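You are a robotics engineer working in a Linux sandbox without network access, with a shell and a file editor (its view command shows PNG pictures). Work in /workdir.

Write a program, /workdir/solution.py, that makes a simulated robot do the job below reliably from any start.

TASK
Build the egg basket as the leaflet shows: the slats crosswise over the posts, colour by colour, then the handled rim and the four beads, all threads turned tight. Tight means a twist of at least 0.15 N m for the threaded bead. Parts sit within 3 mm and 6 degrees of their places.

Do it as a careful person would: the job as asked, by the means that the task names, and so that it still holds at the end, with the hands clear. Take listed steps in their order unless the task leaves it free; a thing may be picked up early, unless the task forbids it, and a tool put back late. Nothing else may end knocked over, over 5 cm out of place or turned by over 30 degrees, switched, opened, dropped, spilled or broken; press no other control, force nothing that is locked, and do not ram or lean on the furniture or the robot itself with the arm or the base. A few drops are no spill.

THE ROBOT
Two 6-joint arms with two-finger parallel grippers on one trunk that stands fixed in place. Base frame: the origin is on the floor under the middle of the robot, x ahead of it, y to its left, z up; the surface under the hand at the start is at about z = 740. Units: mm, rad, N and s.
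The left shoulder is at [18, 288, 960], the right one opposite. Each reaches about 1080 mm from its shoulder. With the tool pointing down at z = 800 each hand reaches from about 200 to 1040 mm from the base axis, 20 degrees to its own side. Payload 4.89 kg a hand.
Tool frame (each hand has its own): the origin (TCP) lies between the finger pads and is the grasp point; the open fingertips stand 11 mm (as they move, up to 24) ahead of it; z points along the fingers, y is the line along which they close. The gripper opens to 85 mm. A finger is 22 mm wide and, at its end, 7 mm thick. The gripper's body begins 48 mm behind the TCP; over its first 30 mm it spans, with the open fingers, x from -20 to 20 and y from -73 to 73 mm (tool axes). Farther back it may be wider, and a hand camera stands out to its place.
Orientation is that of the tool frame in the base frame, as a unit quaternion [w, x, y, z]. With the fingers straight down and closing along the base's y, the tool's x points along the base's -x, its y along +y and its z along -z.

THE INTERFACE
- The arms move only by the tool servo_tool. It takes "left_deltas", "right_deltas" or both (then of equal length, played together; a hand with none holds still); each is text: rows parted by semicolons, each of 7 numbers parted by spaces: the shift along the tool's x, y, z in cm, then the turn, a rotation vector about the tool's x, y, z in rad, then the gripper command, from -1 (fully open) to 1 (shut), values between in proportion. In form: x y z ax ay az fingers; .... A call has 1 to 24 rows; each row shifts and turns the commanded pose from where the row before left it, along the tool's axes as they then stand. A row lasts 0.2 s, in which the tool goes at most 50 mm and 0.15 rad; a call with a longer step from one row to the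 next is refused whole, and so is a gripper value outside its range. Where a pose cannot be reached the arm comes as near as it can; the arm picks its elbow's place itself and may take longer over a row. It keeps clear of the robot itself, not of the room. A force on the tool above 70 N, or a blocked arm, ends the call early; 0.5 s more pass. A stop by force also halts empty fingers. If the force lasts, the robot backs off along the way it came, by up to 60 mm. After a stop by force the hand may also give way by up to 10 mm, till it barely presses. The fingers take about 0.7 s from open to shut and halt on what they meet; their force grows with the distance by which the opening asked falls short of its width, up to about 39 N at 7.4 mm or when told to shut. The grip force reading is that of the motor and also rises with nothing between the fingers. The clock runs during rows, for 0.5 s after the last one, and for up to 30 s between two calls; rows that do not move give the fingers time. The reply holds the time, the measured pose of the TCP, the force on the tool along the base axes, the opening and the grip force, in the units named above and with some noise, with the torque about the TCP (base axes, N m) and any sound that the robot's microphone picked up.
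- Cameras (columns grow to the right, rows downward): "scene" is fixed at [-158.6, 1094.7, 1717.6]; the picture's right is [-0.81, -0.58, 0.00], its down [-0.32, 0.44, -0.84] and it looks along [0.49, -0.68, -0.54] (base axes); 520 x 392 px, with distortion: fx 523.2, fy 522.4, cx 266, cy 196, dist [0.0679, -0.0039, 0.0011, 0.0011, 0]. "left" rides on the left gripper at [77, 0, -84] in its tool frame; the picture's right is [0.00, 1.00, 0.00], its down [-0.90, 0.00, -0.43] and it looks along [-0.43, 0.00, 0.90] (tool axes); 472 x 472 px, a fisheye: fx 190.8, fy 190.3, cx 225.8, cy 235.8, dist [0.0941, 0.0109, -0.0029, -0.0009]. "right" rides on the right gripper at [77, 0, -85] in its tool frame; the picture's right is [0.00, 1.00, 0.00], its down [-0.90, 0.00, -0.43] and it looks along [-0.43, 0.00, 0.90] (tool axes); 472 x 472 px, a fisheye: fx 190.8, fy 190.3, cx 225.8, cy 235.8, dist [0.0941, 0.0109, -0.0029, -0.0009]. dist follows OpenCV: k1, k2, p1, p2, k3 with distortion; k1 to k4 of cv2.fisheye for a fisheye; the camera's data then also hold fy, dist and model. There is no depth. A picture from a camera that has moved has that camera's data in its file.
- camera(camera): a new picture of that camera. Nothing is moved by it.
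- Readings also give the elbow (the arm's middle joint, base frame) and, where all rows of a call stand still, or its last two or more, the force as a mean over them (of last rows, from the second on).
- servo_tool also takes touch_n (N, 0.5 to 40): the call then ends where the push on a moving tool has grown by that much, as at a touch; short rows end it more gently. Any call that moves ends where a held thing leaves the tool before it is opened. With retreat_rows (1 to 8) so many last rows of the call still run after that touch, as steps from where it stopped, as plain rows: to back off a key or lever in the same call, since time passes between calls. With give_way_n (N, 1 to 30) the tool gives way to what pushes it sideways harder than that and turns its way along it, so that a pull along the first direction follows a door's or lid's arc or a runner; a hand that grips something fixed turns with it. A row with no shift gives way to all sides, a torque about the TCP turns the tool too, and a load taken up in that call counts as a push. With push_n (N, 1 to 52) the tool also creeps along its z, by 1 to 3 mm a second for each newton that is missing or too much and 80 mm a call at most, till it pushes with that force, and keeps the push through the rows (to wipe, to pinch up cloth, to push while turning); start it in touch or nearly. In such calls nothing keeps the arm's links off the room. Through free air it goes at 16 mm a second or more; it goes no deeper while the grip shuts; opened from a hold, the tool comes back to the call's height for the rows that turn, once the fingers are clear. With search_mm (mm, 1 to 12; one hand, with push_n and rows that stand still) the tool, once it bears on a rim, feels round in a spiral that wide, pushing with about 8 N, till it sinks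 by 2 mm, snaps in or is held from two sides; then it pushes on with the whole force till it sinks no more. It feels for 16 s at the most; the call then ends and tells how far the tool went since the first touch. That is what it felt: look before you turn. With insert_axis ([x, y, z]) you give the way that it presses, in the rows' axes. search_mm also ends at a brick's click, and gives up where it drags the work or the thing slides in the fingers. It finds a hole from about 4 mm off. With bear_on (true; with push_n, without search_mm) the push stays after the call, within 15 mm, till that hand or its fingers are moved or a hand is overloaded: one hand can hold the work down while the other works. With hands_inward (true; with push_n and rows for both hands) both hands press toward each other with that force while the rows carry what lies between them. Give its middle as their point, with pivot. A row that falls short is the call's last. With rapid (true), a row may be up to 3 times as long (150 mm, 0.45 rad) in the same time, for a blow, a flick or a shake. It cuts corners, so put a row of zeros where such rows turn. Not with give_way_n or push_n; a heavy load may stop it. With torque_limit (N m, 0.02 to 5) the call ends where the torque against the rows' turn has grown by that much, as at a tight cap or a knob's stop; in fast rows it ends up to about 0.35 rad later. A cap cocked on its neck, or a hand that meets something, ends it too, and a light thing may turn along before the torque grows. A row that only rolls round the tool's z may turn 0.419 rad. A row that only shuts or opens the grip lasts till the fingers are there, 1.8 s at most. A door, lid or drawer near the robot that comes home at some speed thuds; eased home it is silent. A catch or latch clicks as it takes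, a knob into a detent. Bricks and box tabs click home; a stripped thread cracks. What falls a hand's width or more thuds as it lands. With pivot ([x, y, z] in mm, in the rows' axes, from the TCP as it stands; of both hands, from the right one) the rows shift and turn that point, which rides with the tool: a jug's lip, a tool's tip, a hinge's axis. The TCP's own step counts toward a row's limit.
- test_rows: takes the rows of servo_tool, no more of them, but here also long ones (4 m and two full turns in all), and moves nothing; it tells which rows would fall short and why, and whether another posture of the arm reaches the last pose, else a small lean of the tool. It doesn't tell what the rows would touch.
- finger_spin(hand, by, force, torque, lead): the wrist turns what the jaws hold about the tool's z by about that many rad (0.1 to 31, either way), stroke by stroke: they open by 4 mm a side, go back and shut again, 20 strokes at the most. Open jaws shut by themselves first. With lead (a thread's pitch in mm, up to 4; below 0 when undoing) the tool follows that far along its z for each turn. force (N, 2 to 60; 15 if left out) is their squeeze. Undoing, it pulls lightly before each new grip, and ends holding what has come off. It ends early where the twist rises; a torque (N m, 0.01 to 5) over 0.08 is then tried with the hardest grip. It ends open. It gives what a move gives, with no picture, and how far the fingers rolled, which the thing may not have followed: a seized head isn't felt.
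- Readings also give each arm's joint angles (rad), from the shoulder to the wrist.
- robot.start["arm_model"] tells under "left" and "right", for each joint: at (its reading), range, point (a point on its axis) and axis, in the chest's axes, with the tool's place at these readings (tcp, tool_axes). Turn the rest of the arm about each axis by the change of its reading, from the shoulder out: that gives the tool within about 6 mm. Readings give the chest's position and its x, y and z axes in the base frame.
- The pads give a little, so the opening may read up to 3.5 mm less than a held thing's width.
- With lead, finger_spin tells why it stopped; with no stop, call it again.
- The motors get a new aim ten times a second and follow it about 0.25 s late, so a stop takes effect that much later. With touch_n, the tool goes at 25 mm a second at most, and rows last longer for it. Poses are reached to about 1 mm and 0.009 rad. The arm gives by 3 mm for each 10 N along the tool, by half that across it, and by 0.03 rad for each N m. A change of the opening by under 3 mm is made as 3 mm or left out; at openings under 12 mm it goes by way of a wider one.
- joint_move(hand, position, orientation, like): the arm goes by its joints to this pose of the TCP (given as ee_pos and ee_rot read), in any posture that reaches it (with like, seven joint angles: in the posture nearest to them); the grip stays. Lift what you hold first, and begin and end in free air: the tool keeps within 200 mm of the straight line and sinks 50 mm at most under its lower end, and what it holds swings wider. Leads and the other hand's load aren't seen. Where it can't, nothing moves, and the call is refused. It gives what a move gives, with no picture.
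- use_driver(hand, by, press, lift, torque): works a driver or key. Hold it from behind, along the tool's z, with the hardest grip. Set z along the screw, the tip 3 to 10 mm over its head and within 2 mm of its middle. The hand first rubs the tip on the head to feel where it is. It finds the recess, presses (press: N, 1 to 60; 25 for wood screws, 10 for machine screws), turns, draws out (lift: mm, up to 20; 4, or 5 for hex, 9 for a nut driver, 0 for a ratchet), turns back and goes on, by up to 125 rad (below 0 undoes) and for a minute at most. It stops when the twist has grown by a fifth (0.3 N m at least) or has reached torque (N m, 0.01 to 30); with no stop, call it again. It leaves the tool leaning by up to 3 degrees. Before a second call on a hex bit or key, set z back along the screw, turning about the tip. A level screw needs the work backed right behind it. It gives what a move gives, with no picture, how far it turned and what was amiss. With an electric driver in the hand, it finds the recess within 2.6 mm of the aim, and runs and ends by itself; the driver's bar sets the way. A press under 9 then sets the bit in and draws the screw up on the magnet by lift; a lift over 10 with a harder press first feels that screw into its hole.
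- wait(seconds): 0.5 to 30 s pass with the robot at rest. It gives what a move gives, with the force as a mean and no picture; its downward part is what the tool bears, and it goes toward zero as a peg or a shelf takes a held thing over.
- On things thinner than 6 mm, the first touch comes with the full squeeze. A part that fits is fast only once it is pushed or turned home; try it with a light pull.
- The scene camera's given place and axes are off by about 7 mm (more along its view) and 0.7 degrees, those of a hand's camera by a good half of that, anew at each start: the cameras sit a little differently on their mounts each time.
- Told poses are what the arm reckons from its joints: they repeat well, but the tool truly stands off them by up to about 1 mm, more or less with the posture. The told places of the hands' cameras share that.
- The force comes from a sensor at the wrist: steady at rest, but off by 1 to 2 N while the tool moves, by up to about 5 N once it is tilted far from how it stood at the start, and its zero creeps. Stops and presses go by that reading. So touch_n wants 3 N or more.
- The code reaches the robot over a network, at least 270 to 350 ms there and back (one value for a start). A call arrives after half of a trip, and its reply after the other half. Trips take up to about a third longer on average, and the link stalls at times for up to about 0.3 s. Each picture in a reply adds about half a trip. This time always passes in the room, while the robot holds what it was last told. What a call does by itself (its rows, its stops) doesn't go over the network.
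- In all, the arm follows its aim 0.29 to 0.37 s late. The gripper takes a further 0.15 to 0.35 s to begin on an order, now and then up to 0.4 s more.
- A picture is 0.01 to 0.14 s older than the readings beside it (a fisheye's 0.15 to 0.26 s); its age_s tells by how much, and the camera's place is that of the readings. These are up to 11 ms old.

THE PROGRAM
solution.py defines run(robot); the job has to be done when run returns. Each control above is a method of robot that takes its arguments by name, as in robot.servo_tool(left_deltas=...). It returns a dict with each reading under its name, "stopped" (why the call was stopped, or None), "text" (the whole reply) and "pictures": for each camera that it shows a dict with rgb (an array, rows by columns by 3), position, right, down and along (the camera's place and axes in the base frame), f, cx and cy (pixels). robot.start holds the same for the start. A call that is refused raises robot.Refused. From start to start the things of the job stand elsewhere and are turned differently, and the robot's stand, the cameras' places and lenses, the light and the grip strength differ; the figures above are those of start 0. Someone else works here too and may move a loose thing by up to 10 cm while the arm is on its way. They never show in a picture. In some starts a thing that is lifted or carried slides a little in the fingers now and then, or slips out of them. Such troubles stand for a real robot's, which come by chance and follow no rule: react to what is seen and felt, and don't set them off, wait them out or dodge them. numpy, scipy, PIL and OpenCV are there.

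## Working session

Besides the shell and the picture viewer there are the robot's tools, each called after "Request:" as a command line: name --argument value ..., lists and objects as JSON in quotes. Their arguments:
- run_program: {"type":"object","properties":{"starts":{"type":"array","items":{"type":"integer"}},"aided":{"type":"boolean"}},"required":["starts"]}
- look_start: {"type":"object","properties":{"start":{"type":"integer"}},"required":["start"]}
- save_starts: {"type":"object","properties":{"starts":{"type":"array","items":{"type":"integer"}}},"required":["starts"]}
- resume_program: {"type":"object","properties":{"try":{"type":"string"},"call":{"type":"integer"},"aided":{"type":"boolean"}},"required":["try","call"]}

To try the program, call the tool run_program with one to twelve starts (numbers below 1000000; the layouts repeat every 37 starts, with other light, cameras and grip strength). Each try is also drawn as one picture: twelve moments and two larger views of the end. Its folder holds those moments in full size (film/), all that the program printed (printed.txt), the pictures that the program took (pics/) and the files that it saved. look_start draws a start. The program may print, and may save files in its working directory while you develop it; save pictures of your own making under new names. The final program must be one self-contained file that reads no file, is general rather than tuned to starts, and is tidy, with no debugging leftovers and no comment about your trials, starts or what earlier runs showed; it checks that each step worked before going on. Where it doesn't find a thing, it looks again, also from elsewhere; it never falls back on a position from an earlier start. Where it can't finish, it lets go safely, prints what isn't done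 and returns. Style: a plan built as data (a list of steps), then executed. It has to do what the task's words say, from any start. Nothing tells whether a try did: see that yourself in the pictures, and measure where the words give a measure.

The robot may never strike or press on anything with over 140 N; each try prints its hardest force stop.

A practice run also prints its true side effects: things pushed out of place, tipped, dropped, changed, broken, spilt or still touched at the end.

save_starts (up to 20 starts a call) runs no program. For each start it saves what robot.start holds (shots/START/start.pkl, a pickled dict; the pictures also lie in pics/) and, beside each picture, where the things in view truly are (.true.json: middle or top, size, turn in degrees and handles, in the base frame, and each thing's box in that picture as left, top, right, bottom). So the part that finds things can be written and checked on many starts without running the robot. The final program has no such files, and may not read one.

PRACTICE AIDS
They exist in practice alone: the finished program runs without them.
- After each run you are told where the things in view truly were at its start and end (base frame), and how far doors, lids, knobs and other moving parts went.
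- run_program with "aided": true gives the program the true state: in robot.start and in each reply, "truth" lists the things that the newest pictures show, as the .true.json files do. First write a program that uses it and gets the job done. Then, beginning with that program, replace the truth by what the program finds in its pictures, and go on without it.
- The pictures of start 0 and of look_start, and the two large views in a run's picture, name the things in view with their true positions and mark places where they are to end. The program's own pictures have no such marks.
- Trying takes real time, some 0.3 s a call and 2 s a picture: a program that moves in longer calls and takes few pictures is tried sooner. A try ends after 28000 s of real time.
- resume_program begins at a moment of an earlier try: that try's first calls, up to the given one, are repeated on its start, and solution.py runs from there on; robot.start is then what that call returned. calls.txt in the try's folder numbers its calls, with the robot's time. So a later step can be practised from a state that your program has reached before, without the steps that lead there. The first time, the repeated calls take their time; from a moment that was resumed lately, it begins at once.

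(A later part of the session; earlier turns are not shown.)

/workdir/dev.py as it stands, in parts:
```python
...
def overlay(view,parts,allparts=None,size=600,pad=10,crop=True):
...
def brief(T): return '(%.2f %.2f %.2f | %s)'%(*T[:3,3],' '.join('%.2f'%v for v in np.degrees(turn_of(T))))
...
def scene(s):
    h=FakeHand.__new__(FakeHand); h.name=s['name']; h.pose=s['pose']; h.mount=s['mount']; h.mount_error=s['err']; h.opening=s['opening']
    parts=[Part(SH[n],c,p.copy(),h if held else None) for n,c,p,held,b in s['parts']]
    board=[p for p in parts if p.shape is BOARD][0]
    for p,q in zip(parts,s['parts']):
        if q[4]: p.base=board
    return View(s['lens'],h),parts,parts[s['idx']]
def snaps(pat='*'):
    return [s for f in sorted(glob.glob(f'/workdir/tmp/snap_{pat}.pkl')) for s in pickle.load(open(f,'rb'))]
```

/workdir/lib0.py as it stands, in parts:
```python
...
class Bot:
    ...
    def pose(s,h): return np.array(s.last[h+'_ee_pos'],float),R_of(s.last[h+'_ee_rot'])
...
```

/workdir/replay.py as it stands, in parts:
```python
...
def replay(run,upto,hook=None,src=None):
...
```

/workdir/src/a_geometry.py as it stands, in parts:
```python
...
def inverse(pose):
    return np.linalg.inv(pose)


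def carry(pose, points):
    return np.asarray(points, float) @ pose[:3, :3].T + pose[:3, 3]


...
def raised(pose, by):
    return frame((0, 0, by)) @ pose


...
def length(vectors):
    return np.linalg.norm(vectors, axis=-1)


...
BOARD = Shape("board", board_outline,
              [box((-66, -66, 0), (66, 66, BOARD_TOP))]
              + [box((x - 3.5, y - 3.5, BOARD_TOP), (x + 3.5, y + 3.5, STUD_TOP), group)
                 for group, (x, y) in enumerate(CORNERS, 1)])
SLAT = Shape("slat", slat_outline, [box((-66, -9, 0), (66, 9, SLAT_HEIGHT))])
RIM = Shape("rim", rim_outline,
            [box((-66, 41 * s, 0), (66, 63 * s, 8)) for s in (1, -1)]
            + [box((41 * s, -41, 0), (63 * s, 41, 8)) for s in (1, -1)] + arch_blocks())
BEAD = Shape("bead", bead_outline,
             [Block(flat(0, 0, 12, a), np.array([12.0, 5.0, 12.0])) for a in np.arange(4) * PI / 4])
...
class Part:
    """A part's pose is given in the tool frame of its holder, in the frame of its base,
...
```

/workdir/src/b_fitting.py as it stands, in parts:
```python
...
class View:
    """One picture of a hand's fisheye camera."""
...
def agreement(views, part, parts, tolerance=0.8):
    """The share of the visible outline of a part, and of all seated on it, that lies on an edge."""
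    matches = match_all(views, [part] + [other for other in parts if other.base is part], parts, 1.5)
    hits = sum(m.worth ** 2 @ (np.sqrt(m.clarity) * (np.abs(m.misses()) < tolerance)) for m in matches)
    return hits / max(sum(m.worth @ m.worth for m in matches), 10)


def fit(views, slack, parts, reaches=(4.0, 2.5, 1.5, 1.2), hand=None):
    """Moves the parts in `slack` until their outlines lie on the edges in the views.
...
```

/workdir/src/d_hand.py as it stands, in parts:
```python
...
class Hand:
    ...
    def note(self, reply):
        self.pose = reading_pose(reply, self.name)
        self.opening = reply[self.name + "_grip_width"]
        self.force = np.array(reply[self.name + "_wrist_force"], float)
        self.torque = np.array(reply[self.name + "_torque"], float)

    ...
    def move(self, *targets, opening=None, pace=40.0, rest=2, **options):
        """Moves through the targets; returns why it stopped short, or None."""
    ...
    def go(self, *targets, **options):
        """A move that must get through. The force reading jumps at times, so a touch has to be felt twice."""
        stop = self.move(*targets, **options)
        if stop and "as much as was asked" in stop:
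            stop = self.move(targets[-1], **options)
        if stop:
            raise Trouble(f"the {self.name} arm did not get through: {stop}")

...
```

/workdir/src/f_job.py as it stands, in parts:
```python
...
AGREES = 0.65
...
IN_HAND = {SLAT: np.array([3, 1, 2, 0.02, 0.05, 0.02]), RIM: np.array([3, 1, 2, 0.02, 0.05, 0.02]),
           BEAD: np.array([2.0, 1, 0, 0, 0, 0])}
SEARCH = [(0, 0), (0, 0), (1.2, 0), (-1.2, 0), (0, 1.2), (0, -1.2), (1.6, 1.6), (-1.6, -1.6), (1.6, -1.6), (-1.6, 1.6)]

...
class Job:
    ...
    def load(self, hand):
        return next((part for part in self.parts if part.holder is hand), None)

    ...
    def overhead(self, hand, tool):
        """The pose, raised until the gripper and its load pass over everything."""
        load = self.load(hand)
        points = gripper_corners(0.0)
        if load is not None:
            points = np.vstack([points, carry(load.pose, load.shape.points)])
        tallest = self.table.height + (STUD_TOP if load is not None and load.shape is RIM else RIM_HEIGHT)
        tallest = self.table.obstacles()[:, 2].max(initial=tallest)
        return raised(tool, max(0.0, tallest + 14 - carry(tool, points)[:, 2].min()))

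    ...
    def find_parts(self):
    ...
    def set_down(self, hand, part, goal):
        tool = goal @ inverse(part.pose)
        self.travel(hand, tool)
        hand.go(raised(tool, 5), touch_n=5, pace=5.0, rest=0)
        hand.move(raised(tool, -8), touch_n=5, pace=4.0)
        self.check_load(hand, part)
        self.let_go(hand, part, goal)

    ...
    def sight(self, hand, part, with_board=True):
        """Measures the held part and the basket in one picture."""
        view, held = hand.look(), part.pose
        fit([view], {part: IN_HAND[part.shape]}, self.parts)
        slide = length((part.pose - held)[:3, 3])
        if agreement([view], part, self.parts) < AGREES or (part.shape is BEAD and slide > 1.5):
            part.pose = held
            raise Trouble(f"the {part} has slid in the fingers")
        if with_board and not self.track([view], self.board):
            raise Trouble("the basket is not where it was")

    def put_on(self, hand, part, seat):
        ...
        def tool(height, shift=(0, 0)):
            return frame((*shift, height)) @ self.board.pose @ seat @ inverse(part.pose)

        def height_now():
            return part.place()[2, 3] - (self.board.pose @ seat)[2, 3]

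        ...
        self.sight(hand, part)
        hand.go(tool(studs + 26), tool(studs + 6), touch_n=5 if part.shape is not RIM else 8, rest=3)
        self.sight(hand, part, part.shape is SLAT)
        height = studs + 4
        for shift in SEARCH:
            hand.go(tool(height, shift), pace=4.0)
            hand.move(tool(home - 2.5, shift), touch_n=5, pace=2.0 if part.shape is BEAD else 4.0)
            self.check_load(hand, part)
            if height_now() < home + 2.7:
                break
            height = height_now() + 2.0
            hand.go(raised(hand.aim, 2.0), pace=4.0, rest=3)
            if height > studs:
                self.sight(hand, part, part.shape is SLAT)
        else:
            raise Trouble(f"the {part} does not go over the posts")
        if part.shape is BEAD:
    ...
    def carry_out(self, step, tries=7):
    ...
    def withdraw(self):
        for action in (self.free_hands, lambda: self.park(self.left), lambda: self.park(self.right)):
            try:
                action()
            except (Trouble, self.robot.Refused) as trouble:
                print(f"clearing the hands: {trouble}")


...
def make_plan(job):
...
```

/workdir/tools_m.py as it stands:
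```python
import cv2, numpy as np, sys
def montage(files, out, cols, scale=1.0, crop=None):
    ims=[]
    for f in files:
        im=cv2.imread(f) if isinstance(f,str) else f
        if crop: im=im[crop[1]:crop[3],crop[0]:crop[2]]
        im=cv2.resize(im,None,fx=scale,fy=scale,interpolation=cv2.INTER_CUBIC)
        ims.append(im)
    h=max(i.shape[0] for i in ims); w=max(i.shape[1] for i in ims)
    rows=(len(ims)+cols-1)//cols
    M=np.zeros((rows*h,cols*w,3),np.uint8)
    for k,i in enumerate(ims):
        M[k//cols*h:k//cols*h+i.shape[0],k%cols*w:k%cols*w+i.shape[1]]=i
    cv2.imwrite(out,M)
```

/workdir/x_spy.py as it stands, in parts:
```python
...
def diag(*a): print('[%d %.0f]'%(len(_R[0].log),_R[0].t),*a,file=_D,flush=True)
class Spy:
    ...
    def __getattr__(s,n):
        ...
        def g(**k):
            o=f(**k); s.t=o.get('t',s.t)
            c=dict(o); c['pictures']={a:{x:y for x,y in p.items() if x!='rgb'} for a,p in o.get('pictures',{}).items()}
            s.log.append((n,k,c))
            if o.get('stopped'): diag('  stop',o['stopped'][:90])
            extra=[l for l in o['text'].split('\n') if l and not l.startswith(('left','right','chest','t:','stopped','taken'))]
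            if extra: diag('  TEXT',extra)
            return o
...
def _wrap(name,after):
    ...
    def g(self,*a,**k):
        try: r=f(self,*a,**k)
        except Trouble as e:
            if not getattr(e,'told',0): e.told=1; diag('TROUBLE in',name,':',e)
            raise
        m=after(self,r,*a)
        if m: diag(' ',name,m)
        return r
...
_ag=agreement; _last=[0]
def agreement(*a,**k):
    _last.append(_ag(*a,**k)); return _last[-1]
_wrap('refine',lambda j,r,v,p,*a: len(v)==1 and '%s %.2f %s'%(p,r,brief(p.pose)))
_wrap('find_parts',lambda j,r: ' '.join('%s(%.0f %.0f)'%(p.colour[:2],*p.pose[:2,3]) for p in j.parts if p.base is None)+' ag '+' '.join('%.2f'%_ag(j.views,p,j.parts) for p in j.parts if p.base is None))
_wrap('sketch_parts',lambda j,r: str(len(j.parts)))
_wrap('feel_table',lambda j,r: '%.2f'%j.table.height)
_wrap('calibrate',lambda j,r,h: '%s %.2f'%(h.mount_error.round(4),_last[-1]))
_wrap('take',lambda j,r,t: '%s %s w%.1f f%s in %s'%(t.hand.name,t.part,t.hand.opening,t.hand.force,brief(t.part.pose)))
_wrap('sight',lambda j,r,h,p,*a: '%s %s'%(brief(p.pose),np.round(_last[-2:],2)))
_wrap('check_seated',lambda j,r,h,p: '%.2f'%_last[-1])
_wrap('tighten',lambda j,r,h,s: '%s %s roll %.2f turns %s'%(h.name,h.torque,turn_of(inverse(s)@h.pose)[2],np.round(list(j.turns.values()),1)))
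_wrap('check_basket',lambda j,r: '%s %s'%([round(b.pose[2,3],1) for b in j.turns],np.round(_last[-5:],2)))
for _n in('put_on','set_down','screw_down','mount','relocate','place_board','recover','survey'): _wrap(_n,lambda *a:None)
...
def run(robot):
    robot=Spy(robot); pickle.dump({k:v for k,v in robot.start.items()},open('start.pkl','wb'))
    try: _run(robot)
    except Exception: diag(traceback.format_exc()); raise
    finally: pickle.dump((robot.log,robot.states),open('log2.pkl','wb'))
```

```bash
cd /workdir && python - <<'EOF'
p='src/f_job.py'; s=open(p).read()
a="""        hand.go(raised(tool, 5), touch_n=5, pace=5.0, rest=0)
        hand.move(raised(tool, -8), touch_n=5, pace=4.0)
"""
assert a in s
s=s.replace(a,"""        for _ in range(2):
            hand.move(raised(tool, -8), touch_n=5, pace=5.0)
            if hand.pose[2, 3] < tool[2, 3] + 4:
                break
""")
open(p,'w').write(s)
EOF
cat t7.py; cat > q6.py <<'EOF'
from dev import *
ims=[]
for s in snaps():
    v,parts,b=scene(s)
    for p in parts:
        if p.holder:
            a0=agreement([v],p,parts); p0=p.pose; fit([v],{p:IN_HAND[p.shape]},parts); a=agreement([v],p,parts)
            if min(a,a0)<.8: print(s['run'],s['call'],p,a0,a,brief(p.pose@inverse(p0))); ims.append(overlay(v,[p],parts,size=500,pad=25))
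cv2.imwrite('tmp/a.png',np.hstack(ims))
EOF
python q6.py
```

```text
from t6 import *
class FR:
    Refused=KeyError
    def __init__(s,st): s.start=st
def d(t): 
    tool=t.start@t.grasp.tool; e=t.goal@t.grasp.tool
    return '%s c%.1f ln%.0f w%d r%.1f>%.1f sp%.0f'%(t.hand.name[0],t.cost,np.degrees(np.arccos(-tool[2,2])),t.grasp.width,t.hand.roll(tool),t.hand.roll(e),t.hand.spare_reach(tool))
for n in ([int(a) for a in sys.argv[1:]] or range(12)):
    H,V,tr=load(n); t0=time.time()
    job=Job(FR(pickle.load(open(f'shots/{n}/start.pkl','rb')))); job.views=V
    job.sketch_parts(); assert len(job.parts)==12,len(job.parts)
    for p in job.parts:
        t=min([t for t in tr if t['name']==NAMES[p.shape.name]],key=lambda t:length(t['centre'][:2]-p.pose[:2,3]))
        p.pose=flat(*t['centre'][:2],740,np.radians(t['yaw']))
    job.board=job.parts[0]; log=[]
    def take(t): log.append(f'{t.part.colour[:2]}:'+d(t)); t.part.pose=t.start
    def set_down(h,p,g): p.pose=g; log[-1]+=' ->(%.0f %.0f %.0f gap %.0f)'%(*g[:2,3],np.degrees(yaw_of(g)),p.shape.gap(g,job.table.obstacles(p)[:,:2]).min())
    def put_on(h,p,seat): p.pose=seat; p.base=job.board
    job.take=take; job.set_down=set_down; job.put_on=put_on; job.confirm=job.check_seated=lambda *a:None
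    for s in make_plan(job)[5:17]:
        try: s.action(*s.arguments)
        except Trouble as e: log.append('TROUBLE '+str(e))
    print(n,'%.0fs'%(time.time()-t0),' | '.join(l for l in log if '->' in l or 'TR' in l or float(l.split()[1][1:])>1.5))
012_start2 260 blue bead 0.5903820544481277 0.5903987352337156 (-0.01 -0.00 0.00 | 0.00 0.00 -0.00)
012_start4 82 green slat 0.564090569173136 0.5642869434049053 (0.08 0.08 0.09 | 0.20 -0.21 -0.02)
```

View /workdir/tmp/a.png

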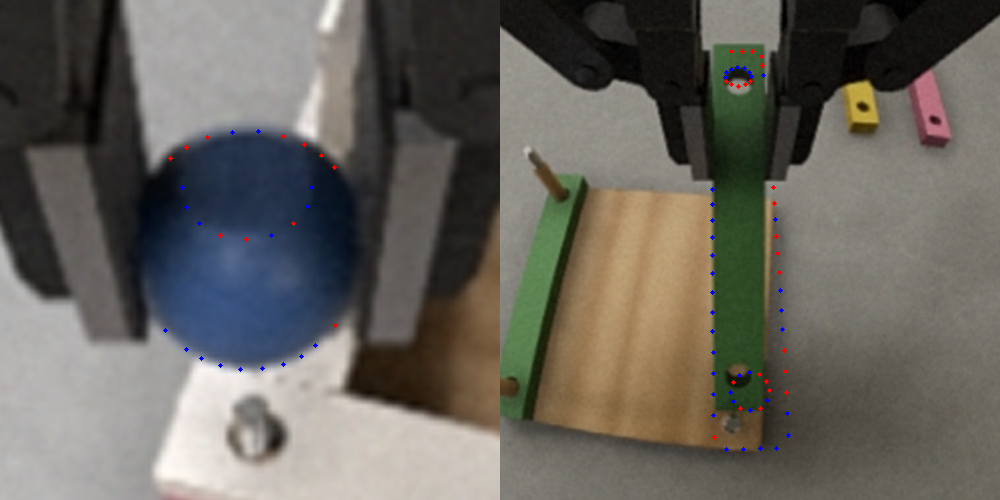

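```bash
cd /workdir && cat > stats.py <<'EOF'
import re,sys,glob,numpy as np
num=lambda s:[float(x) for x in re.findall(r'-?\d+\.\d*',s)]
D={};Z={}
for f in sorted(sum((glob.glob(f'runs/{a}_start*/diag.txt') for a in sys.argv[1:]),[])):
    last=None;seen=False
    for l in open(f):
        m=re.search(r'take \w+ \w+ (\w+) w.* in (\(.*\))',l)
        if m: kind=m[1]; last=np.array(num(m[2])); seen=False
        m=re.search(r'  sight (\(.*?\))',l)
        if m: p=np.array(num(m[1])); D.setdefault(kind,[]).append((p-last)[:3]); last=p; seen=True
        m=re.search(r'let_go \w+ (\w+) off (\(.*?\))',l)
        if m and seen: Z.setdefault(m[1],[]).append(num(m[2])[:5]); seen=False
np.set_printoptions(precision=1,suppress=True,linewidth=200)
for k in D: a=np.array(D[k]); print(k,len(a),'slide min',a.min(0),'max',a.max(0),'sd',a.std(0))
for k in Z: a=np.array(Z[k]); print(k,len(a),'off min',a.min(0),'max',a.max(0),'z',np.sort(a[:,2]))
EOF
python stats.py 012
```

```text
slat 48 slide min [-0.7 -0.6 -0.7] max [0.7 1.4 1.5] sd [0.3 0.4 0.6]
rim 11 slide min [-0.8 -1.1 -0.6] max [0.2 1.5 0.5] sd [0.2 0.6 0.3]
bead 51 slide min [-1.2 -0.3  0. ] max [0.4 1.2 0. ] sd [0.2 0.3 0. ]
slat 24 off min [-0.7 -1.  -1.  -0.2 -0.7] max [1.2 0.6 2.3 0.3 0.2] z [-1.  -0.7 -0.5 -0.5 -0.4 -0.3 -0.  -0.   0.1  0.3  0.4  0.4  0.4  0.5  0.7  0.7  0.8  0.8  0.9  1.   1.2  1.4  1.5  2.3]
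rim 4 off min [-1.2 -0.6 -0.5 -0.3 -0.2] max [-0.1  0.8  0.3  0.   0.1] z [-0.5 -0.2  0.1  0.3]
bead 16 off min [-1.4 -1.1 -2.4 -0.3 -0.3] max [0.7 0.9 0.  0.2 0.4] z [-2.4 -0.7 -0.7 -0.6 -0.5 -0.4 -0.4 -0.4 -0.4 -0.3 -0.3 -0.2 -0.1 -0.1 -0.1  0. ]
```

```bash
cd /workdir && python - <<'EOF'
p='src/f_job.py'; s=open(p).read()
def sub(a,b):
    global s
    assert s.count(a)==1,(s.count(a),a); s=s.replace(a,b)
sub("""        slide = length((part.pose - held)[:3, 3])
        if agreement([view], part, self.parts) < AGREES or (part.shape is BEAD and slide > 1.5):
""","""        share, slide = agreement([view], part, self.parts), abs(part.pose[0, 3] - held[0, 3])
        if (share < 0.45 or slide > 1.0) if part.shape is BEAD else share < 0.7:
""")
sub("if height_now() < home + 2.7:","if height_now() < home + SEATED[part.shape]:")
sub("SEARCH = [","SEATED = {SLAT: 5.0, RIM: 3.5, BEAD: 1.5}  # a part that stops higher over its seat has missed\nSEARCH = [")
sub("return raised(tool, max(0.0, tallest + 14 - carry(tool, points)[:, 2].min()))",
    "margin = 26 if load is not None and load.shape is SLAT else 14  # a slat may tip in the fingers\n        return raised(tool, max(0.0, tallest + margin - carry(tool, points)[:, 2].min()))")
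open(p,'w').write(s)
p='x_spy.py'; s=open(p).read()
sub("""_wrap('refine',lambda j,r,v,p,*a: len(v)==1 and '%s %.2f %s'%(p,r,brief(p.pose)))
""","""_tr=Job.track
def _track(j,v,p):
    n=len(_last); r=_tr(j,v,p); diag('  track',p,r,np.round(_last[n:],2),brief(p.pose)); return r
Job.track=_track
""")
sub("""'%s %s roll %.2f turns %s'%(h.name,h.torque,""","""'%s %s %s roll %.2f turns %s'%(h.name,r,[c[h.name+'_torque'][2] for n,k,c in _R[0].log[-14:] if k.get(h.name+'_deltas','').count(';')==3],""")
sub("""[round(b.pose[2,3],1) for""","""[round(float(b.pose[2,3]),1) for""")
sub("""_wrap('sight',lambda j,r,h,p,*a: '%s %s'%(brief(p.pose),np.round(_last[-2:],2)))""","""_wrap('sight',lambda j,r,h,p,*a: '%s %.2f'%(brief(p.pose),_held[0]))""")
sub("""    _last.append(_ag(*a,**k)); return _last[-1]
""","""    _last.append(_ag(*a,**k))
    if a[1].holder: _held[0]=_last[-1]; _held[1]=a[1].pose
    return _last[-1]
_held=[0,np.eye(4)]
""")
sub("diag('TROUBLE in',name,':',e)","diag('TROUBLE in',name,':',e,*(('%.2f'%_held[0],brief(_held[1])) if 'slid' in str(e) else ()))")
sub("'%s %.2f'%(h.mount_error.round(4),_last[-1])","'%s %.2f'%(' '.join('%.4g'%v for v in h.mount_error.round(4)),_last[-1])")
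sub("diag('  stop',o['stopped'][:90])","diag('  stop',o['stopped'].split(';')[0][11:].replace('the force on the tool changed by as much as was asked','TOUCH').replace('the torque grew by the amount asked','TORQUE'))")
sub("""    robot=Spy(robot); pickle.dump""","""    robot=Spy(robot)
    if RESUME: return _resume(robot)
    pickle.dump""")
s+='''
RESUME=None
def _resume(robot):
    d='/workdir/runs/'+RESUME[0]; robot.start=pickle.load(open(d+'/start.pkl','rb')); name,st=pickle.load(open(d+'/log2.pkl','rb'))[1][RESUME[1]]
    j=Job(robot); o=robot.wait(seconds=.5)
    for h,e,a,k in zip(j.hands,st['err'],st['aim'],st['asked']): h.note(o); h.aim=a; h.asked=k; h.mount_error=e
    j.table.height=st['height']; j.table.foreign=st['foreign'].astype(float); j.surveys=st['surveys']
    sh={x.name:x for x in(BOARD,SLAT,RIM,BEAD)}
    j.table.parts=[Part(sh[n],c,p) for n,c,p,b,t in st['parts']]; j.board=[p for p in j.parts if p.shape is BOARD][0]
    for p,q in zip(j.parts,st['parts']):
        if q[3]: p.base=j.board
        if q[4] is not None: j.turns[p]=q[4]
    plan=make_plan(j); plan=plan[[x.name for x in plan].index(name):]
    try:
        for step in plan:
            if not j.carry_out(step): break
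        j.withdraw()
    except Exception: diag(traceback.format_exc()); raise
    finally: pickle.dump((robot.log,robot.states),open('log2.pkl','wb'))
'''
open(p,'w').write(s)
EOF
cat > t8.py <<'EOF'
# offline: find_parts on the survey pictures of 12 layouts (uncalibrated cameras) and on replays
from t6 import *
class FR:
    Refused=KeyError
    def __init__(s,st): s.start=st
from replay import replay
for run in sys.argv[1:]:
    ns,old=replay(run,41)
    job=Job(FR(old.robot.start)); job.table.height=old.table.height
    for h,o in zip(job.hands,old.hands): h.mount_error=o.mount_error
    job.views=[View(v.lens,job.hands[v.hand.name=='right']) for v in old.views]
    t=time.time(); job.find_parts(); print(run,len(job.parts),' '.join('%s%.2f'%(p.colour[0],agreement(job.views,p,job.parts)) for p in job.parts),'%.0fs'%(time.time()-t))
EOF
python t8.py 012_start2 012_start3 & python t8.py 012_start4 012_start10; wait; cat build.sh; ./build.sh x_spy.py && python -c "import solution" ; rm -f diag.txt
```

```text
012_start4 12 w0.85 g0.96 g0.98 y0.96 y0.99 p0.99 p0.96 w0.94 b0.88 b0.88 b0.82 b0.87 5s
012_start10 12 w0.88 g0.96 g0.98 y0.99 y0.99 p0.99 p0.99 w0.98 b0.97 b0.95 b0.98 b0.95 5s
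012_start2 12 w0.89 g0.90 g0.97 y0.97 y0.97 p0.99 p0.95 w0.97 b0.96 b0.89 b0.93 b0.90 5s
012_start3 12 w0.83 g0.89 g0.93 y0.98 y0.97 p0.96 p0.97 w0.94 b0.84 b0.83 b0.84 b0.82 5s
#!/bin/bash
# usage: build.sh [extra.py]   (extra overrides run)
cd /workdir; cat src/*.py $1 > solution.py; python3 -c "import ast;ast.parse(open('solution.py').read())"
```

Request:
run_program --starts '[0,1,5,6,7,8,9,11]' --aided true

```text
start 0: the program ran to its end; ended at 1024 s after 410 calls; force stops 0; side effects: none; picture: runs/013_start0/film.png
truly, at the start (base frame, mm): basket floor board middle [625.0, -1.0, 771.0], turned 25.0 degrees; basket slat middle [624.0, 125.0, 746.0], turned -175.0 degrees; basket slat middle [603.0, -286.0, 746.0], turned 74.0 degrees; basket slat middle [597.0, -130.0, 746.0], turned -9.0 degrees; basket slat middle [694.0, 292.0, 746.0], turned -24.0 degrees; basket slat middle [670.0, 189.0, 746.0], turned -15.0 degrees; basket slat middle [713.0, -194.0, 746.0], turned 6.0 degrees; handled basket rim middle [864.0, 213.0, 789.0], turned -89.0 degrees; threaded bead middle [807.0, -12.0, 752.0], turned 145.0 degrees; threaded bead middle [882.0, -43.0, 752.0], turned -159.0 degrees; threaded bead middle [871.0, -180.0, 752.0], turned -101.0 degrees; threaded bead middle [765.0, -97.0, 752.0], turned 109.0 degrees
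truly, at the end (base frame, mm): basket floor board middle [585.0, -5.0, 771.0], turned -2.0 degrees; basket slat middle [587.0, 47.0, 755.0], turned 178.0 degrees; basket slat middle [583.0, -56.0, 755.0], turned -2.0 degrees; basket slat middle [636.0, -7.0, 767.0], turned 88.0 degrees; basket slat middle [533.0, -2.0, 767.0], turned -92.0 degrees; basket slat middle [587.0, 47.0, 779.0], turned -2.0 degrees; basket slat middle [583.0, -57.0, 779.0], turned -2.0 degrees; handled basket rim middle [585.0, -5.0, 834.0], turned -2.0 degrees; threaded bead middle [535.0, 49.0, 805.0], turned 108.0 degrees; threaded bead middle [531.0, -55.0, 805.0], turned -161.0 degrees; threaded bead middle [635.0, -58.0, 805.0], turned -27.0 degrees; threaded bead middle [639.0, 46.0, 805.0], turned 29.0 degrees; pincushion middle [713.0, 640.0, 758.0], turned 90.0 degrees
The basket is built and all four beads are tight.

start 1: the program ran to its end; ended at 939 s after 363 calls; force stops 0; side effects: none; picture: runs/013_start1/film.png
truly, at the start (base frame, mm): basket floor board middle [692.0, -56.0, 771.0], turned -102.0 degrees; basket slat middle [596.0, 55.0, 746.0], turned 178.0 degrees; basket slat middle [642.0, -382.0, 746.0], turned -166.0 degrees; basket slat middle [711.0, -179.0, 746.0], turned 8.0 degrees; basket slat middle [562.0, 175.0, 746.0], turned 57.0 degrees; basket slat middle [776.0, 65.0, 746.0], turned 5.0 degrees; basket slat middle [686.0, -276.0, 746.0], turned 31.0 degrees; handled basket rim middle [870.0, 205.0, 789.0], turned -91.0 degrees; threaded bead middle [821.0, -112.0, 752.0], turned -132.0 degrees; threaded bead middle [840.0, -196.0, 752.0], turned 120.0 degrees; threaded bead middle [804.0, -366.0, 752.0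], turned -38.0 degrees; threaded bead middle [872.0, -266.0, 752.0], turned 14.0 degrees
truly, at the end (base frame, mm): basket floor board middle [573.0, -55.0, 771.0], turned 179.0 degrees; basket slat middle [573.0, -106.0, 755.0], turned 179.0 degrees; basket slat middle [574.0, -3.0, 755.0], turned 179.0 degrees; basket slat middle [522.0, -54.0, 767.0], turned 89.0 degrees; basket slat middle [626.0, -55.0, 767.0], turned -91.0 degrees; basket slat middle [573.0, -107.0, 779.0], turned -1.0 degrees; basket slat middle [574.0, -3.0, 779.0], turned -1.0 degrees; handled basket rim middle [573.0, -55.0, 834.0], turned -1.0 degrees; threaded bead middle [521.0, -106.0, 805.0], turned -99.0 degrees; threaded bead middle [626.0, -4.0, 805.0], turned 21.0 degrees; threaded bead middle [522.0, -2.0, 805.0], turned -101.0 degrees; threaded bead middle [625.0, -108.0, 805.0], turned 92.0 degrees; pincushion middle [713.0, 590.0, 758.0], turned 90.0 degrees
The basket is built and all four beads are tight.

start 5: the program ran to its end; ended at 825 s after 377 calls; force stops 0; side effects: none; picture: runs/013_start5/film.png
truly, at the start (base frame, mm): basket floor board middle [884.0, 60.0, 771.0], turned 180.0 degrees; basket slat middle [685.0, 90.0, 746.0], turned 155.0 degrees; basket slat middle [727.0, -311.0, 746.0], turned 9.0 degrees; basket slat middle [656.0, -122.0, 746.0], turned -24.0 degrees; basket slat middle [654.0, 289.0, 746.0], turned 11.0 degrees; basket slat middle [783.0, 235.0, 746.0], turned -3.0 degrees; basket slat middle [767.0, -224.0, 746.0], turned 6.0 degrees; handled basket rim middle [959.0, 236.0, 789.0], turned 76.0 degrees; threaded bead middle [907.0, -73.0, 752.0], turned 12.0 degrees; threaded bead middle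 [836.0, -96.0, 752.0], turned 99.0 degrees; threaded bead middle [757.0, -136.0, 752.0], turned -8.0 degrees; threaded bead middle [907.0, -176.0, 752.0], turned -157.0 degrees
truly, at the end (base frame, mm): basket floor board middle [524.0, 21.0, 771.0], turned 179.0 degrees; basket slat middle [525.0, 150.0, 746.0], turned 179.0 degrees; basket slat middle [526.0, 73.0, 755.0], turned -1.0 degrees; basket slat middle [656.0, -122.0, 746.0], turned -24.0 degrees; basket slat middle [654.0, 289.0, 746.0], turned 11.0 degrees; basket slat middle [783.0, 235.0, 746.0], turned -3.0 degrees; basket slat middle [767.0, -224.0, 746.0], turned 6.0 degrees; handled basket rim middle [959.0, 236.0, 789.0], turned 76.0 degrees; threaded bead middle [907.0, -73.0, 752.0], turned 12.0 degrees; threaded bead middle [757.0, -136.0, 752.0], turned -8.0 degrees; pincushion middle [763.0, 640.0, 758.0], turned 90.0 degrees
lay the first green slat: the right arm did not get through: stopped in row 3 (right hand): the held thing left the tool; the commanded pose is now the measured one
lay the first green slat: the green slat is not where it was
lay the first green slat: the left arm did not get through: stopped in row 10 (left hand): the held thing left the tool; the commanded pose is now the measured one
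lay the first green slat: the green slat does not go over the posts
lay the first green slat: the green slat does not go over the posts
lay the first green slat: the green slat does not go over the posts
lay the first green slat: the green slat does not go over the posts
Not done: lay the first green slat; lay the second green slat; lay the first yellow slat; lay the second yellow slat; lay the first pink slat; lay the second pink slat; put on the handled rim; start the near left bead; start the far right bead; start the far left bead; start the near right bead; tighten the near left and far right beads; tighten the far left and near right beads; check the finished basket

start 6: the program ran to its end; ended at 1169 s after 501 calls; force stops 0; side effects: none; picture: runs/013_start6/film.png
truly, at the start (base frame, mm): basket floor board middle [611.0, 10.0, 771.0], turned -88.0 degrees; basket slat middle [711.0, 111.0, 746.0], turned -3.0 degrees; basket slat middle [687.0, -348.0, 746.0], turned -173.0 degrees; basket slat middle [573.0, -116.0, 746.0], turned -156.0 degrees; basket slat middle [655.0, 258.0, 746.0], turned 10.0 degrees; basket slat middle [534.0, 166.0, 746.0], turned -20.0 degrees; basket slat middle [618.0, -220.0, 746.0], turned 18.0 degrees; handled basket rim middle [813.0, 245.0, 789.0], turned -94.0 degrees; threaded bead middle [754.0, -98.0, 752.0], turned -78.0 degrees; threaded bead middle [819.0, -166.0, 752.0], turned -86.0 degrees; threaded bead middle [821.0, -297.0, 752.0], turned 159.0 degrees; threaded bead middle [865.0, -59.0, 752.0], turned 6.0 degrees; basket leaflet middle [992.0, -60.0, 873.0], turned -90.0 degrees
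truly, at the end (base frame, mm): basket floor board middle [522.0, 8.0, 771.0], turned -3.0 degrees; basket slat middle [519.0, -44.0, 755.0], turned -4.0 degrees; basket slat middle [526.0, 60.0, 755.0], turned 176.0 degrees; basket slat middle [574.0, 5.0, 767.0], turned -93.0 degrees; basket slat middle [470.0, 11.0, 767.0], turned -94.0 degrees; basket slat middle [526.0, 60.0, 779.0], turned -3.0 degrees; basket slat middle [519.0, -44.0, 779.0], turned -3.0 degrees; handled basket rim middle [522.0, 8.0, 834.0], turned 177.0 degrees; threaded bead middle [577.0, 57.0, 805.0], turned -155.0 degrees; threaded bead middle [571.0, -47.0, 805.0], turned -20.0 degrees; threaded bead middle [473.0, 63.0, 805.0], turned 95.0 degrees; threaded bead middle [467.0, -41.0, 805.0], turned 2.0 degrees; pincushion middle [663.0, 640.0, 758.0], turned 90.0 degrees
The basket is built and all four beads are tight.

start 7: the program ran to its end; ended at 1004 s after 391 calls; force stops 0; side effects: none; picture: runs/013_start7/film.png
truly, at the start (base frame, mm): basket floor board middle [840.0, 23.0, 771.0], turned 72.0 degrees; basket slat middle [597.0, 96.0, 746.0], turned -110.0 degrees; basket slat middle [705.0, -320.0, 746.0], turned 179.0 degrees; basket slat middle [720.0, -118.0, 746.0], turned 155.0 degrees; basket slat middle [597.0, 309.0, 746.0], turned -5.0 degrees; basket slat middle [750.0, 229.0, 746.0], turned -22.0 degrees; basket slat middle [655.0, -208.0, 746.0], turned -12.0 degrees; handled basket rim middle [935.0, 247.0, 789.0], turned -99.0 degrees; threaded bead middle [830.0, -117.0, 752.0], turned 176.0 degrees; threaded bead middle [919.0, -162.0, 752.0], turned 179.0 degrees; threaded bead middle [803.0, -284.0, 752.0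], turned -165.0 degrees; threaded bead middle [866.0, -193.0, 752.0], turned -102.0 degrees
truly, at the end (base frame, mm): basket floor board middle [546.0, -75.0, 771.0], turned -3.0 degrees; basket slat middle [544.0, -127.0, 755.0], turned 177.0 degrees; basket slat middle [549.0, -23.0, 755.0], turned 177.0 degrees; basket slat middle [598.0, -78.0, 767.0], turned -92.0 degrees; basket slat middle [495.0, -72.0, 767.0], turned -93.0 degrees; basket slat middle [544.0, -127.0, 779.0], turned -3.0 degrees; basket slat middle [549.0, -23.0, 779.0], turned -3.0 degrees; handled basket rim middle [546.0, -75.0, 834.0], turned 177.0 degrees; threaded bead middle [601.0, -26.0, 805.0], turned 59.0 degrees; threaded bead middle [492.0, -125.0, 805.0], turned -157.0 degrees; threaded bead middle [497.0, -21.0, 805.0], turned 126.0 degrees; threaded bead middle [596.0, -130.0, 805.0], turned -33.0 degrees; pincushion middle [763.0, 640.0, 758.0], turned 90.0 degrees
The basket is built and all four beads are tight.

start 8: the program ran to its end; ended at 1088 s after 471 calls; force stops 0; side effects: none; picture: runs/013_start8/film.png
truly, at the start (base frame, mm): basket floor board middle [715.0, 21.0, 771.0], turned -79.0 degrees; basket slat middle [754.0, 140.0, 746.0], turned 12.0 degrees; basket slat middle [761.0, -222.0, 746.0], turned 177.0 degrees; basket slat middle [717.0, -97.0, 746.0], turned 3.0 degrees; basket slat middle [688.0, 285.0, 746.0], turned -1.0 degrees; basket slat middle [736.0, 222.0, 746.0], turned -4.0 degrees; basket slat middle [806.0, -147.0, 746.0], turned 10.0 degrees; handled basket rim middle [913.0, 223.0, 789.0], turned -78.0 degrees; threaded bead middle [923.0, -45.0, 752.0], turned -63.0 degrees; threaded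 bead middle [895.0, -221.0, 752.0], turned 75.0 degrees; threaded bead middle [807.0, -318.0, 752.0], turned 132.0 degrees; threaded bead middle [891.0, -91.0, 752.0], turned 90.0 degrees
truly, at the end (base frame, mm): basket floor board middle [571.0, 12.0, 771.0], turned -2.0 degrees; basket slat middle [573.0, 64.0, 755.0], turned -2.0 degrees; basket slat middle [570.0, -40.0, 755.0], turned 178.0 degrees; basket slat middle [623.0, 10.0, 767.0], turned 88.0 degrees; basket slat middle [519.0, 13.0, 767.0], turned -92.0 degrees; basket slat middle [573.0, 63.0, 779.0], turned -2.0 degrees; basket slat middle [570.0, -40.0, 779.0], turned -1.0 degrees; handled basket rim middle [571.0, 12.0, 834.0], turned -2.0 degrees; threaded bead middle [624.0, 62.0, 811.0], turned -144.0 degrees; threaded bead middle [621.0, -42.0, 811.0], turned 154.0 degrees; threaded bead middle [521.0, 65.0, 811.0], turned 74.0 degrees; threaded bead middle [953.0, -63.0, 753.0], turned 62.0 degrees; pincushion middle [763.0, 640.0, 758.0], turned 90.0 degrees
lay the first yellow slat: the yellow slat is not where it was
start the far left bead: the right arm did not get through: stopped in row 10 (right hand): the held thing left the tool; the commanded pose is now the measured one
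start the far left bead: the blue bead has slid in the fingers
start the near right bead: the blue bead is not where it was
start the near right bead: the blue bead is not where it was
start the near right bead: the blue bead is not where it was
start the near right bead: the fingers closed to 28.2 mm on the blue bead
start the near right bead: the fingers closed to 28.2 mm on the blue bead
start the near right bead: the blue bead is not where it was
start the near right bead: the blue bead is not where it was
Not done: start the near right bead; tighten the near left and far right beads; tighten the far left and near right beads; check the finished basket

start 9: the program ran to its end; ended at 1013 s after 398 calls; force stops 0; side effects: none; picture: runs/013_start9/film.png
truly, at the start (base frame, mm): basket floor board middle [652.0, 30.0, 771.0], turned 114.0 degrees; basket slat middle [649.0, 156.0, 746.0], turned -2.0 degrees; basket slat middle [695.0, -323.0, 746.0], turned 42.0 degrees; basket slat middle [714.0, -96.0, 746.0], turned 177.0 degrees; basket slat middle [690.0, 327.0, 746.0], turned 25.0 degrees; basket slat middle [647.0, 227.0, 746.0], turned 18.0 degrees; basket slat middle [504.0, -171.0, 746.0], turned 59.0 degrees; handled basket rim middle [810.0, 204.0, 789.0], turned -89.0 degrees; threaded bead middle [798.0, 0.0, 752.0], turned -109.0 degrees; threaded bead middle [623.0, -166.0, 752.0], turned 173.0 degrees; threaded bead middle [819.0, -308.0, 752.0], turned 66.0 degrees; threaded bead middle [750.0, -181.0, 752.0], turned -152.0 degrees
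truly, at the end (base frame, mm): basket floor board middle [558.0, 7.0, 771.0], turned 178.0 degrees; basket slat middle [561.0, 59.0, 755.0], turned -2.0 degrees; basket slat middle [556.0, -46.0, 755.0], turned -2.0 degrees; basket slat middle [610.0, 4.0, 767.0], turned -92.0 degrees; basket slat middle [507.0, 8.0, 767.0], turned -92.0 degrees; basket slat middle [561.0, 58.0, 779.0], turned -2.0 degrees; basket slat middle [556.0, -45.0, 779.0], turned -2.0 degrees; handled basket rim middle [558.0, 6.0, 834.0], turned -2.0 degrees; threaded bead middle [612.0, 57.0, 805.0], turned 171.0 degrees; threaded bead middle [505.0, -43.0, 805.0], turned -176.0 degrees; threaded bead middle [508.0, 61.0, 805.0], turned 2.0 degrees; threaded bead middle [609.0, -47.0, 805.0], turned -83.0 degrees; pincushion middle [663.0, 640.0, 758.0], turned 90.0 degrees
lay the second yellow slat: the yellow slat is not where it was
The basket is built and all four beads are tight.

start 11: the program ran to its end; ended at 1291 s after 543 calls; force stops 0; side effects: none; picture: runs/013_start11/film.png
truly, at the start (base frame, mm): basket floor board middle [814.0, -381.0, 771.0], turned -9.0 degrees; basket slat middle [691.0, -40.0, 746.0], turned 94.0 degrees; basket slat middle [747.0, -235.0, 746.0], turned -17.0 degrees; basket slat middle [788.0, -113.0, 746.0], turned 0.0 degrees; basket slat middle [678.0, 227.0, 746.0], turned -60.0 degrees; basket slat middle [753.0, 90.0, 746.0], turned -27.0 degrees; basket slat middle [786.0, -164.0, 746.0], turned -2.0 degrees; handled basket rim middle [957.0, 204.0, 789.0], turned -175.0 degrees; threaded bead middle [777.0, -34.0, 752.0], turned -148.0 degrees; threaded bead middle [902.0, -71.0, 752.0], turned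 8.0 degrees; threaded bead middle [877.0, -239.0, 752.0], turned 60.0 degrees; threaded bead middle [906.0, 4.0, 752.0], turned -178.0 degrees
truly, at the end (base frame, mm): basket floor board middle [571.0, -3.0, 771.0], turned -1.0 degrees; basket slat middle [571.0, -55.0, 755.0], turned -1.0 degrees; basket slat middle [572.0, 49.0, 755.0], turned -1.0 degrees; basket slat middle [623.0, -4.0, 767.0], turned 89.0 degrees; basket slat middle [519.0, -2.0, 767.0], turned -91.0 degrees; basket slat middle [571.0, 49.0, 779.0], turned -1.0 degrees; basket slat middle [570.0, -55.0, 779.0], turned -1.0 degrees; handled basket rim middle [571.0, -3.0, 834.0], turned 179.0 degrees; threaded bead middle [623.0, -56.0, 805.0], turned -103.0 degrees; threaded bead middle [624.0, 48.0, 805.0], turned -66.0 degrees; threaded bead middle [520.0, 49.0, 805.0], turned 3.0 degrees; threaded bead middle [519.0, -55.0, 805.0], turned -177.0 degrees
put on the handled rim: the left arm did not get through: stopped in row 10 (left hand): the held thing left the tool; the commanded pose is now the measured one
start the far left bead: the blue bead is not where it was
The basket is built and all four beads are tight.
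```

```bash
cd /workdir; awk '/STEP lay the first green/{p=1} p' runs/013_start5/diag.txt | cut -c1-170 | head -75
```

```text
[54 137] STEP lay the first green slat
[57 144]   track green slat True [0.99] (726.3 -311.3 739.6|0.0 0.0 9.0)
[59 150]   track green slat True [0.99] (726.5 -310.8 739.6|0.0 0.0 9.2)
[62 158]   take right green slat w18.0 f[-0.1  0.2 -0.1] in (0.1 -0.4 26.7|0.2 -180.0 -0.2)
[65 165]   track wood board True [0.99] (526.1 15.0 739.6|0.0 0.0 -0.4)
[65 165]   sight (0.2 0.2 27.4|0.0 -179.5 0.2) 0.97
[67 168]   track wood board True [0.99] (526.3 15.3 739.6|0.0 0.0 -0.4)
[67 168]   sight (0.3 0.2 27.2|-0.0 -179.4 0.3) 0.94
[69 175]   stop row 16 (right hand): TOUCH
[70 176]   stop row 3 (right hand): the held thing left the tool
[70 176] TROUBLE in put_on : the right arm did not get through: stopped in row 3 (right hand): the held thing left the tool; the commanded pose is now the measured one
[72 179]   let_go green slat off (-0.2 0.2 18.9|0.1 0.3 -0.5) [-0.1  0.2 -0.1]
[88 210]   track wood board True [0.78 0.77 0.77 0.77 0.66] (526.0 14.2 739.6|0.0 0.0 -0.2)
[88 210]   find_parts wo(526 14) gr(684 90) ye(654 288) ye(656 -123) pi(783 234) pi(767 -225) wh(958 235) bl(756 -136) bl(835 -98) bl(906 -74) bl(905 -177) ag 0.76 0.94 1
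[91 224]   track green slat True [0.96] (684.6 90.1 739.6|0.0 0.0 -25.1)
[93 229]   track green slat False [0.37 0.36 0.32 0.47 0.38] (684.6 90.1 739.6|0.0 0.0 -25.1)
[93 229] TROUBLE in take : the green slat is not where it was
[109 259]   track wood board True [0.72 0.73 0.72 0.72 0.74] (525.5 14.5 739.6|0.0 0.0 -0.1)
[109 259]   find_parts wo(525 14) gr(734 50) ye(654 288) ye(656 -123) pi(783 234) pi(767 -225) wh(959 235) bl(757 -136) bl(835 -97) bl(906 -177) bl(906 -74) ag 0.76 0.97 
[112 273]   track green slat True [0.97] (733.9 50.4 739.6|0.0 0.0 -26.1)
[114 279]   track green slat True [0.97] (734.0 50.2 739.6|0.0 0.0 -26.1)
[117 287]   stop row 10 (left hand): the held thing left the tool
[117 287]   TEXT ['heard: thud']
[117 287] TROUBLE in take : the left arm did not get through: stopped in row 10 (left hand): the held thing left the tool; the commanded pose is now the measured one
[118 288]   let_go green slat off (-0.9 -0.4 125.2|0.0 -0.0 -26.1) [ 0.  -0.2 -0.5]
[133 316]   track wood board True [0.74 0.74 0.74 0.74 0.74] (526.0 15.3 739.6|0.0 0.0 -0.1)
[133 316]   find_parts wo(526 15) gr(734 50) ye(656 -123) ye(654 288) pi(783 234) pi(767 -224) wh(958 235) bl(756 -136) bl(835 -97) bl(906 -74) bl(905 -177) ag 0.74 0.98 
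[136 330]   track green slat True [0.94] (733.6 50.2 739.6|0.0 0.0 -26.0)
[138 335]   track green slat True [0.97] (734.0 50.4 739.6|0.0 0.0 -25.9)
[141 343]   take left green slat w18.0 f[-0.3 -0.3 -0.3] in (0.3 -0.6 26.9|0.3 -180.0 0.2)
[144 349]   track wood board True [0.91] (526.4 15.0 739.6|0.0 0.0 -0.5)
[144 349]   sight (0.3 -0.4 26.6|0.3 -179.8 0.5) 0.98
[146 352]   track wood board True [0.95] (526.1 14.8 739.6|0.0 0.0 -0.3)
[146 352]   sight (0.7 -0.4 26.1|0.3 -179.7 1.0) 0.96
[148 358]   stop row 14 (left hand): TOUCH
[151 363]   stop row 3 (left hand): TOUCH
[154 368]   stop row 3 (left hand): TOUCH
[157 373]   stop row 3 (left hand): TOUCH
[160 378]   stop row 3 (left hand): TOUCH
[163 383]   stop row 3 (left hand): TOUCH
[166 388]   stop row 4 (left hand): TOUCH
[169 394]   stop row 3 (left hand): TOUCH
[172 398]   stop row 3 (left hand): TOUCH
[175 404]   stop row 3 (left hand): TOUCH
[176 406] TROUBLE in put_on : the green slat does not go over the posts
[181 420]   stop row 4 (left hand): TOUCH
[181 420]   let_go green slat off (0.8 0.8 -1.3|0.1 -0.0 0.0) [ 0.4 -0.2  1. ]
[197 449]   track wood board True [0.74 0.74 0.74 0.74 0.74] (525.7 15.3 739.6|0.0 0.0 -0.2)
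[197 449]   find_parts wo(526 15) gr(526 151) ye(656 -123) ye(654 288) pi(767 -225) pi(783 234) wh(958 235) bl(756 -136) bl(835 -97) bl(906 -177) bl(906 -74) ag 0.74 0.98
[200 462]   track green slat True [0.94] (525.5 150.7 739.6|0.0 0.0 -0.5)
[202 467]   track green slat True [0.96] (525.8 151.1 739.6|0.0 0.0 -0.4)
[205 476]   take left green slat w18.0 f[0.1 0.1 0.1] in (0.6 -0.7 26.6|-0.2 -179.8 -0.2)
[208 481]   track wood board True [0.94] (526.2 15.8 739.6|0.0 0.0 -0.7)
[208 481]   sight (0.5 -0.5 26.1|0.1 -179.6 0.3) 0.98
[210 484]   track wood board True [0.98] (526.2 15.5 739.6|0.0 0.0 -0.6)
[210 484]   sight (0.8 -0.5 25.7|0.1 -179.4 0.2) 0.98
[212 490]   stop row 14 (left hand): TOUCH
[215 495]   stop row 3 (left hand): TOUCH
[218 500]   stop row 3 (left hand): TOUCH
[221 505]   stop row 3 (left hand): TOUCH
[224 510]   stop row 3 (left hand): TOUCH
[227 515]   stop row 3 (left hand): TOUCH
[230 520]   stop row 3 (left hand): TOUCH
[233 525]   stop row 3 (left hand): TOUCH
[236 530]   stop row 3 (left hand): TOUCH
[239 535]   stop row 3 (left hand): TOUCH
[240 537] TROUBLE in put_on : the green slat does not go over the posts
[245 551]   stop row 4 (left hand): TOUCH
[245 551]   let_go green slat off (1.8 -0.2 0.7|-0.2 0.1 -0.0) [-0.7 -0.4  2.5]
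[261 580]   track wood board True [0.81 0.81 0.81 0.81 0.81] (525.3 16.5 739.6|0.0 0.0 -0.5)
[261 580]   find_parts wo(525 16) gr(527 150) ye(654 288) ye(656 -123) pi(783 234) pi(767 -225) wh(958 235) bl(756 -137) bl(835 -98) bl(906 -178) bl(906 -75) ag 0.80 0.97
[264 593]   track green slat True [0.96] (526.6 150.0 739.6|0.0 0.0 -0.7)
[266 598]   track green slat True [0.99] (526.6 150.1 739.6|0.0 0.0 -0.6)
[269 607]   take left green slat w18.0 f[-0.3 -0.2 -0.1] in (0.4 0.2 27.4|-0.2 180.0 -0.0)
[272 612]   track wood board True [0.94] (525.7 17.3 739.6|0.0 0.0 -1.0)
```

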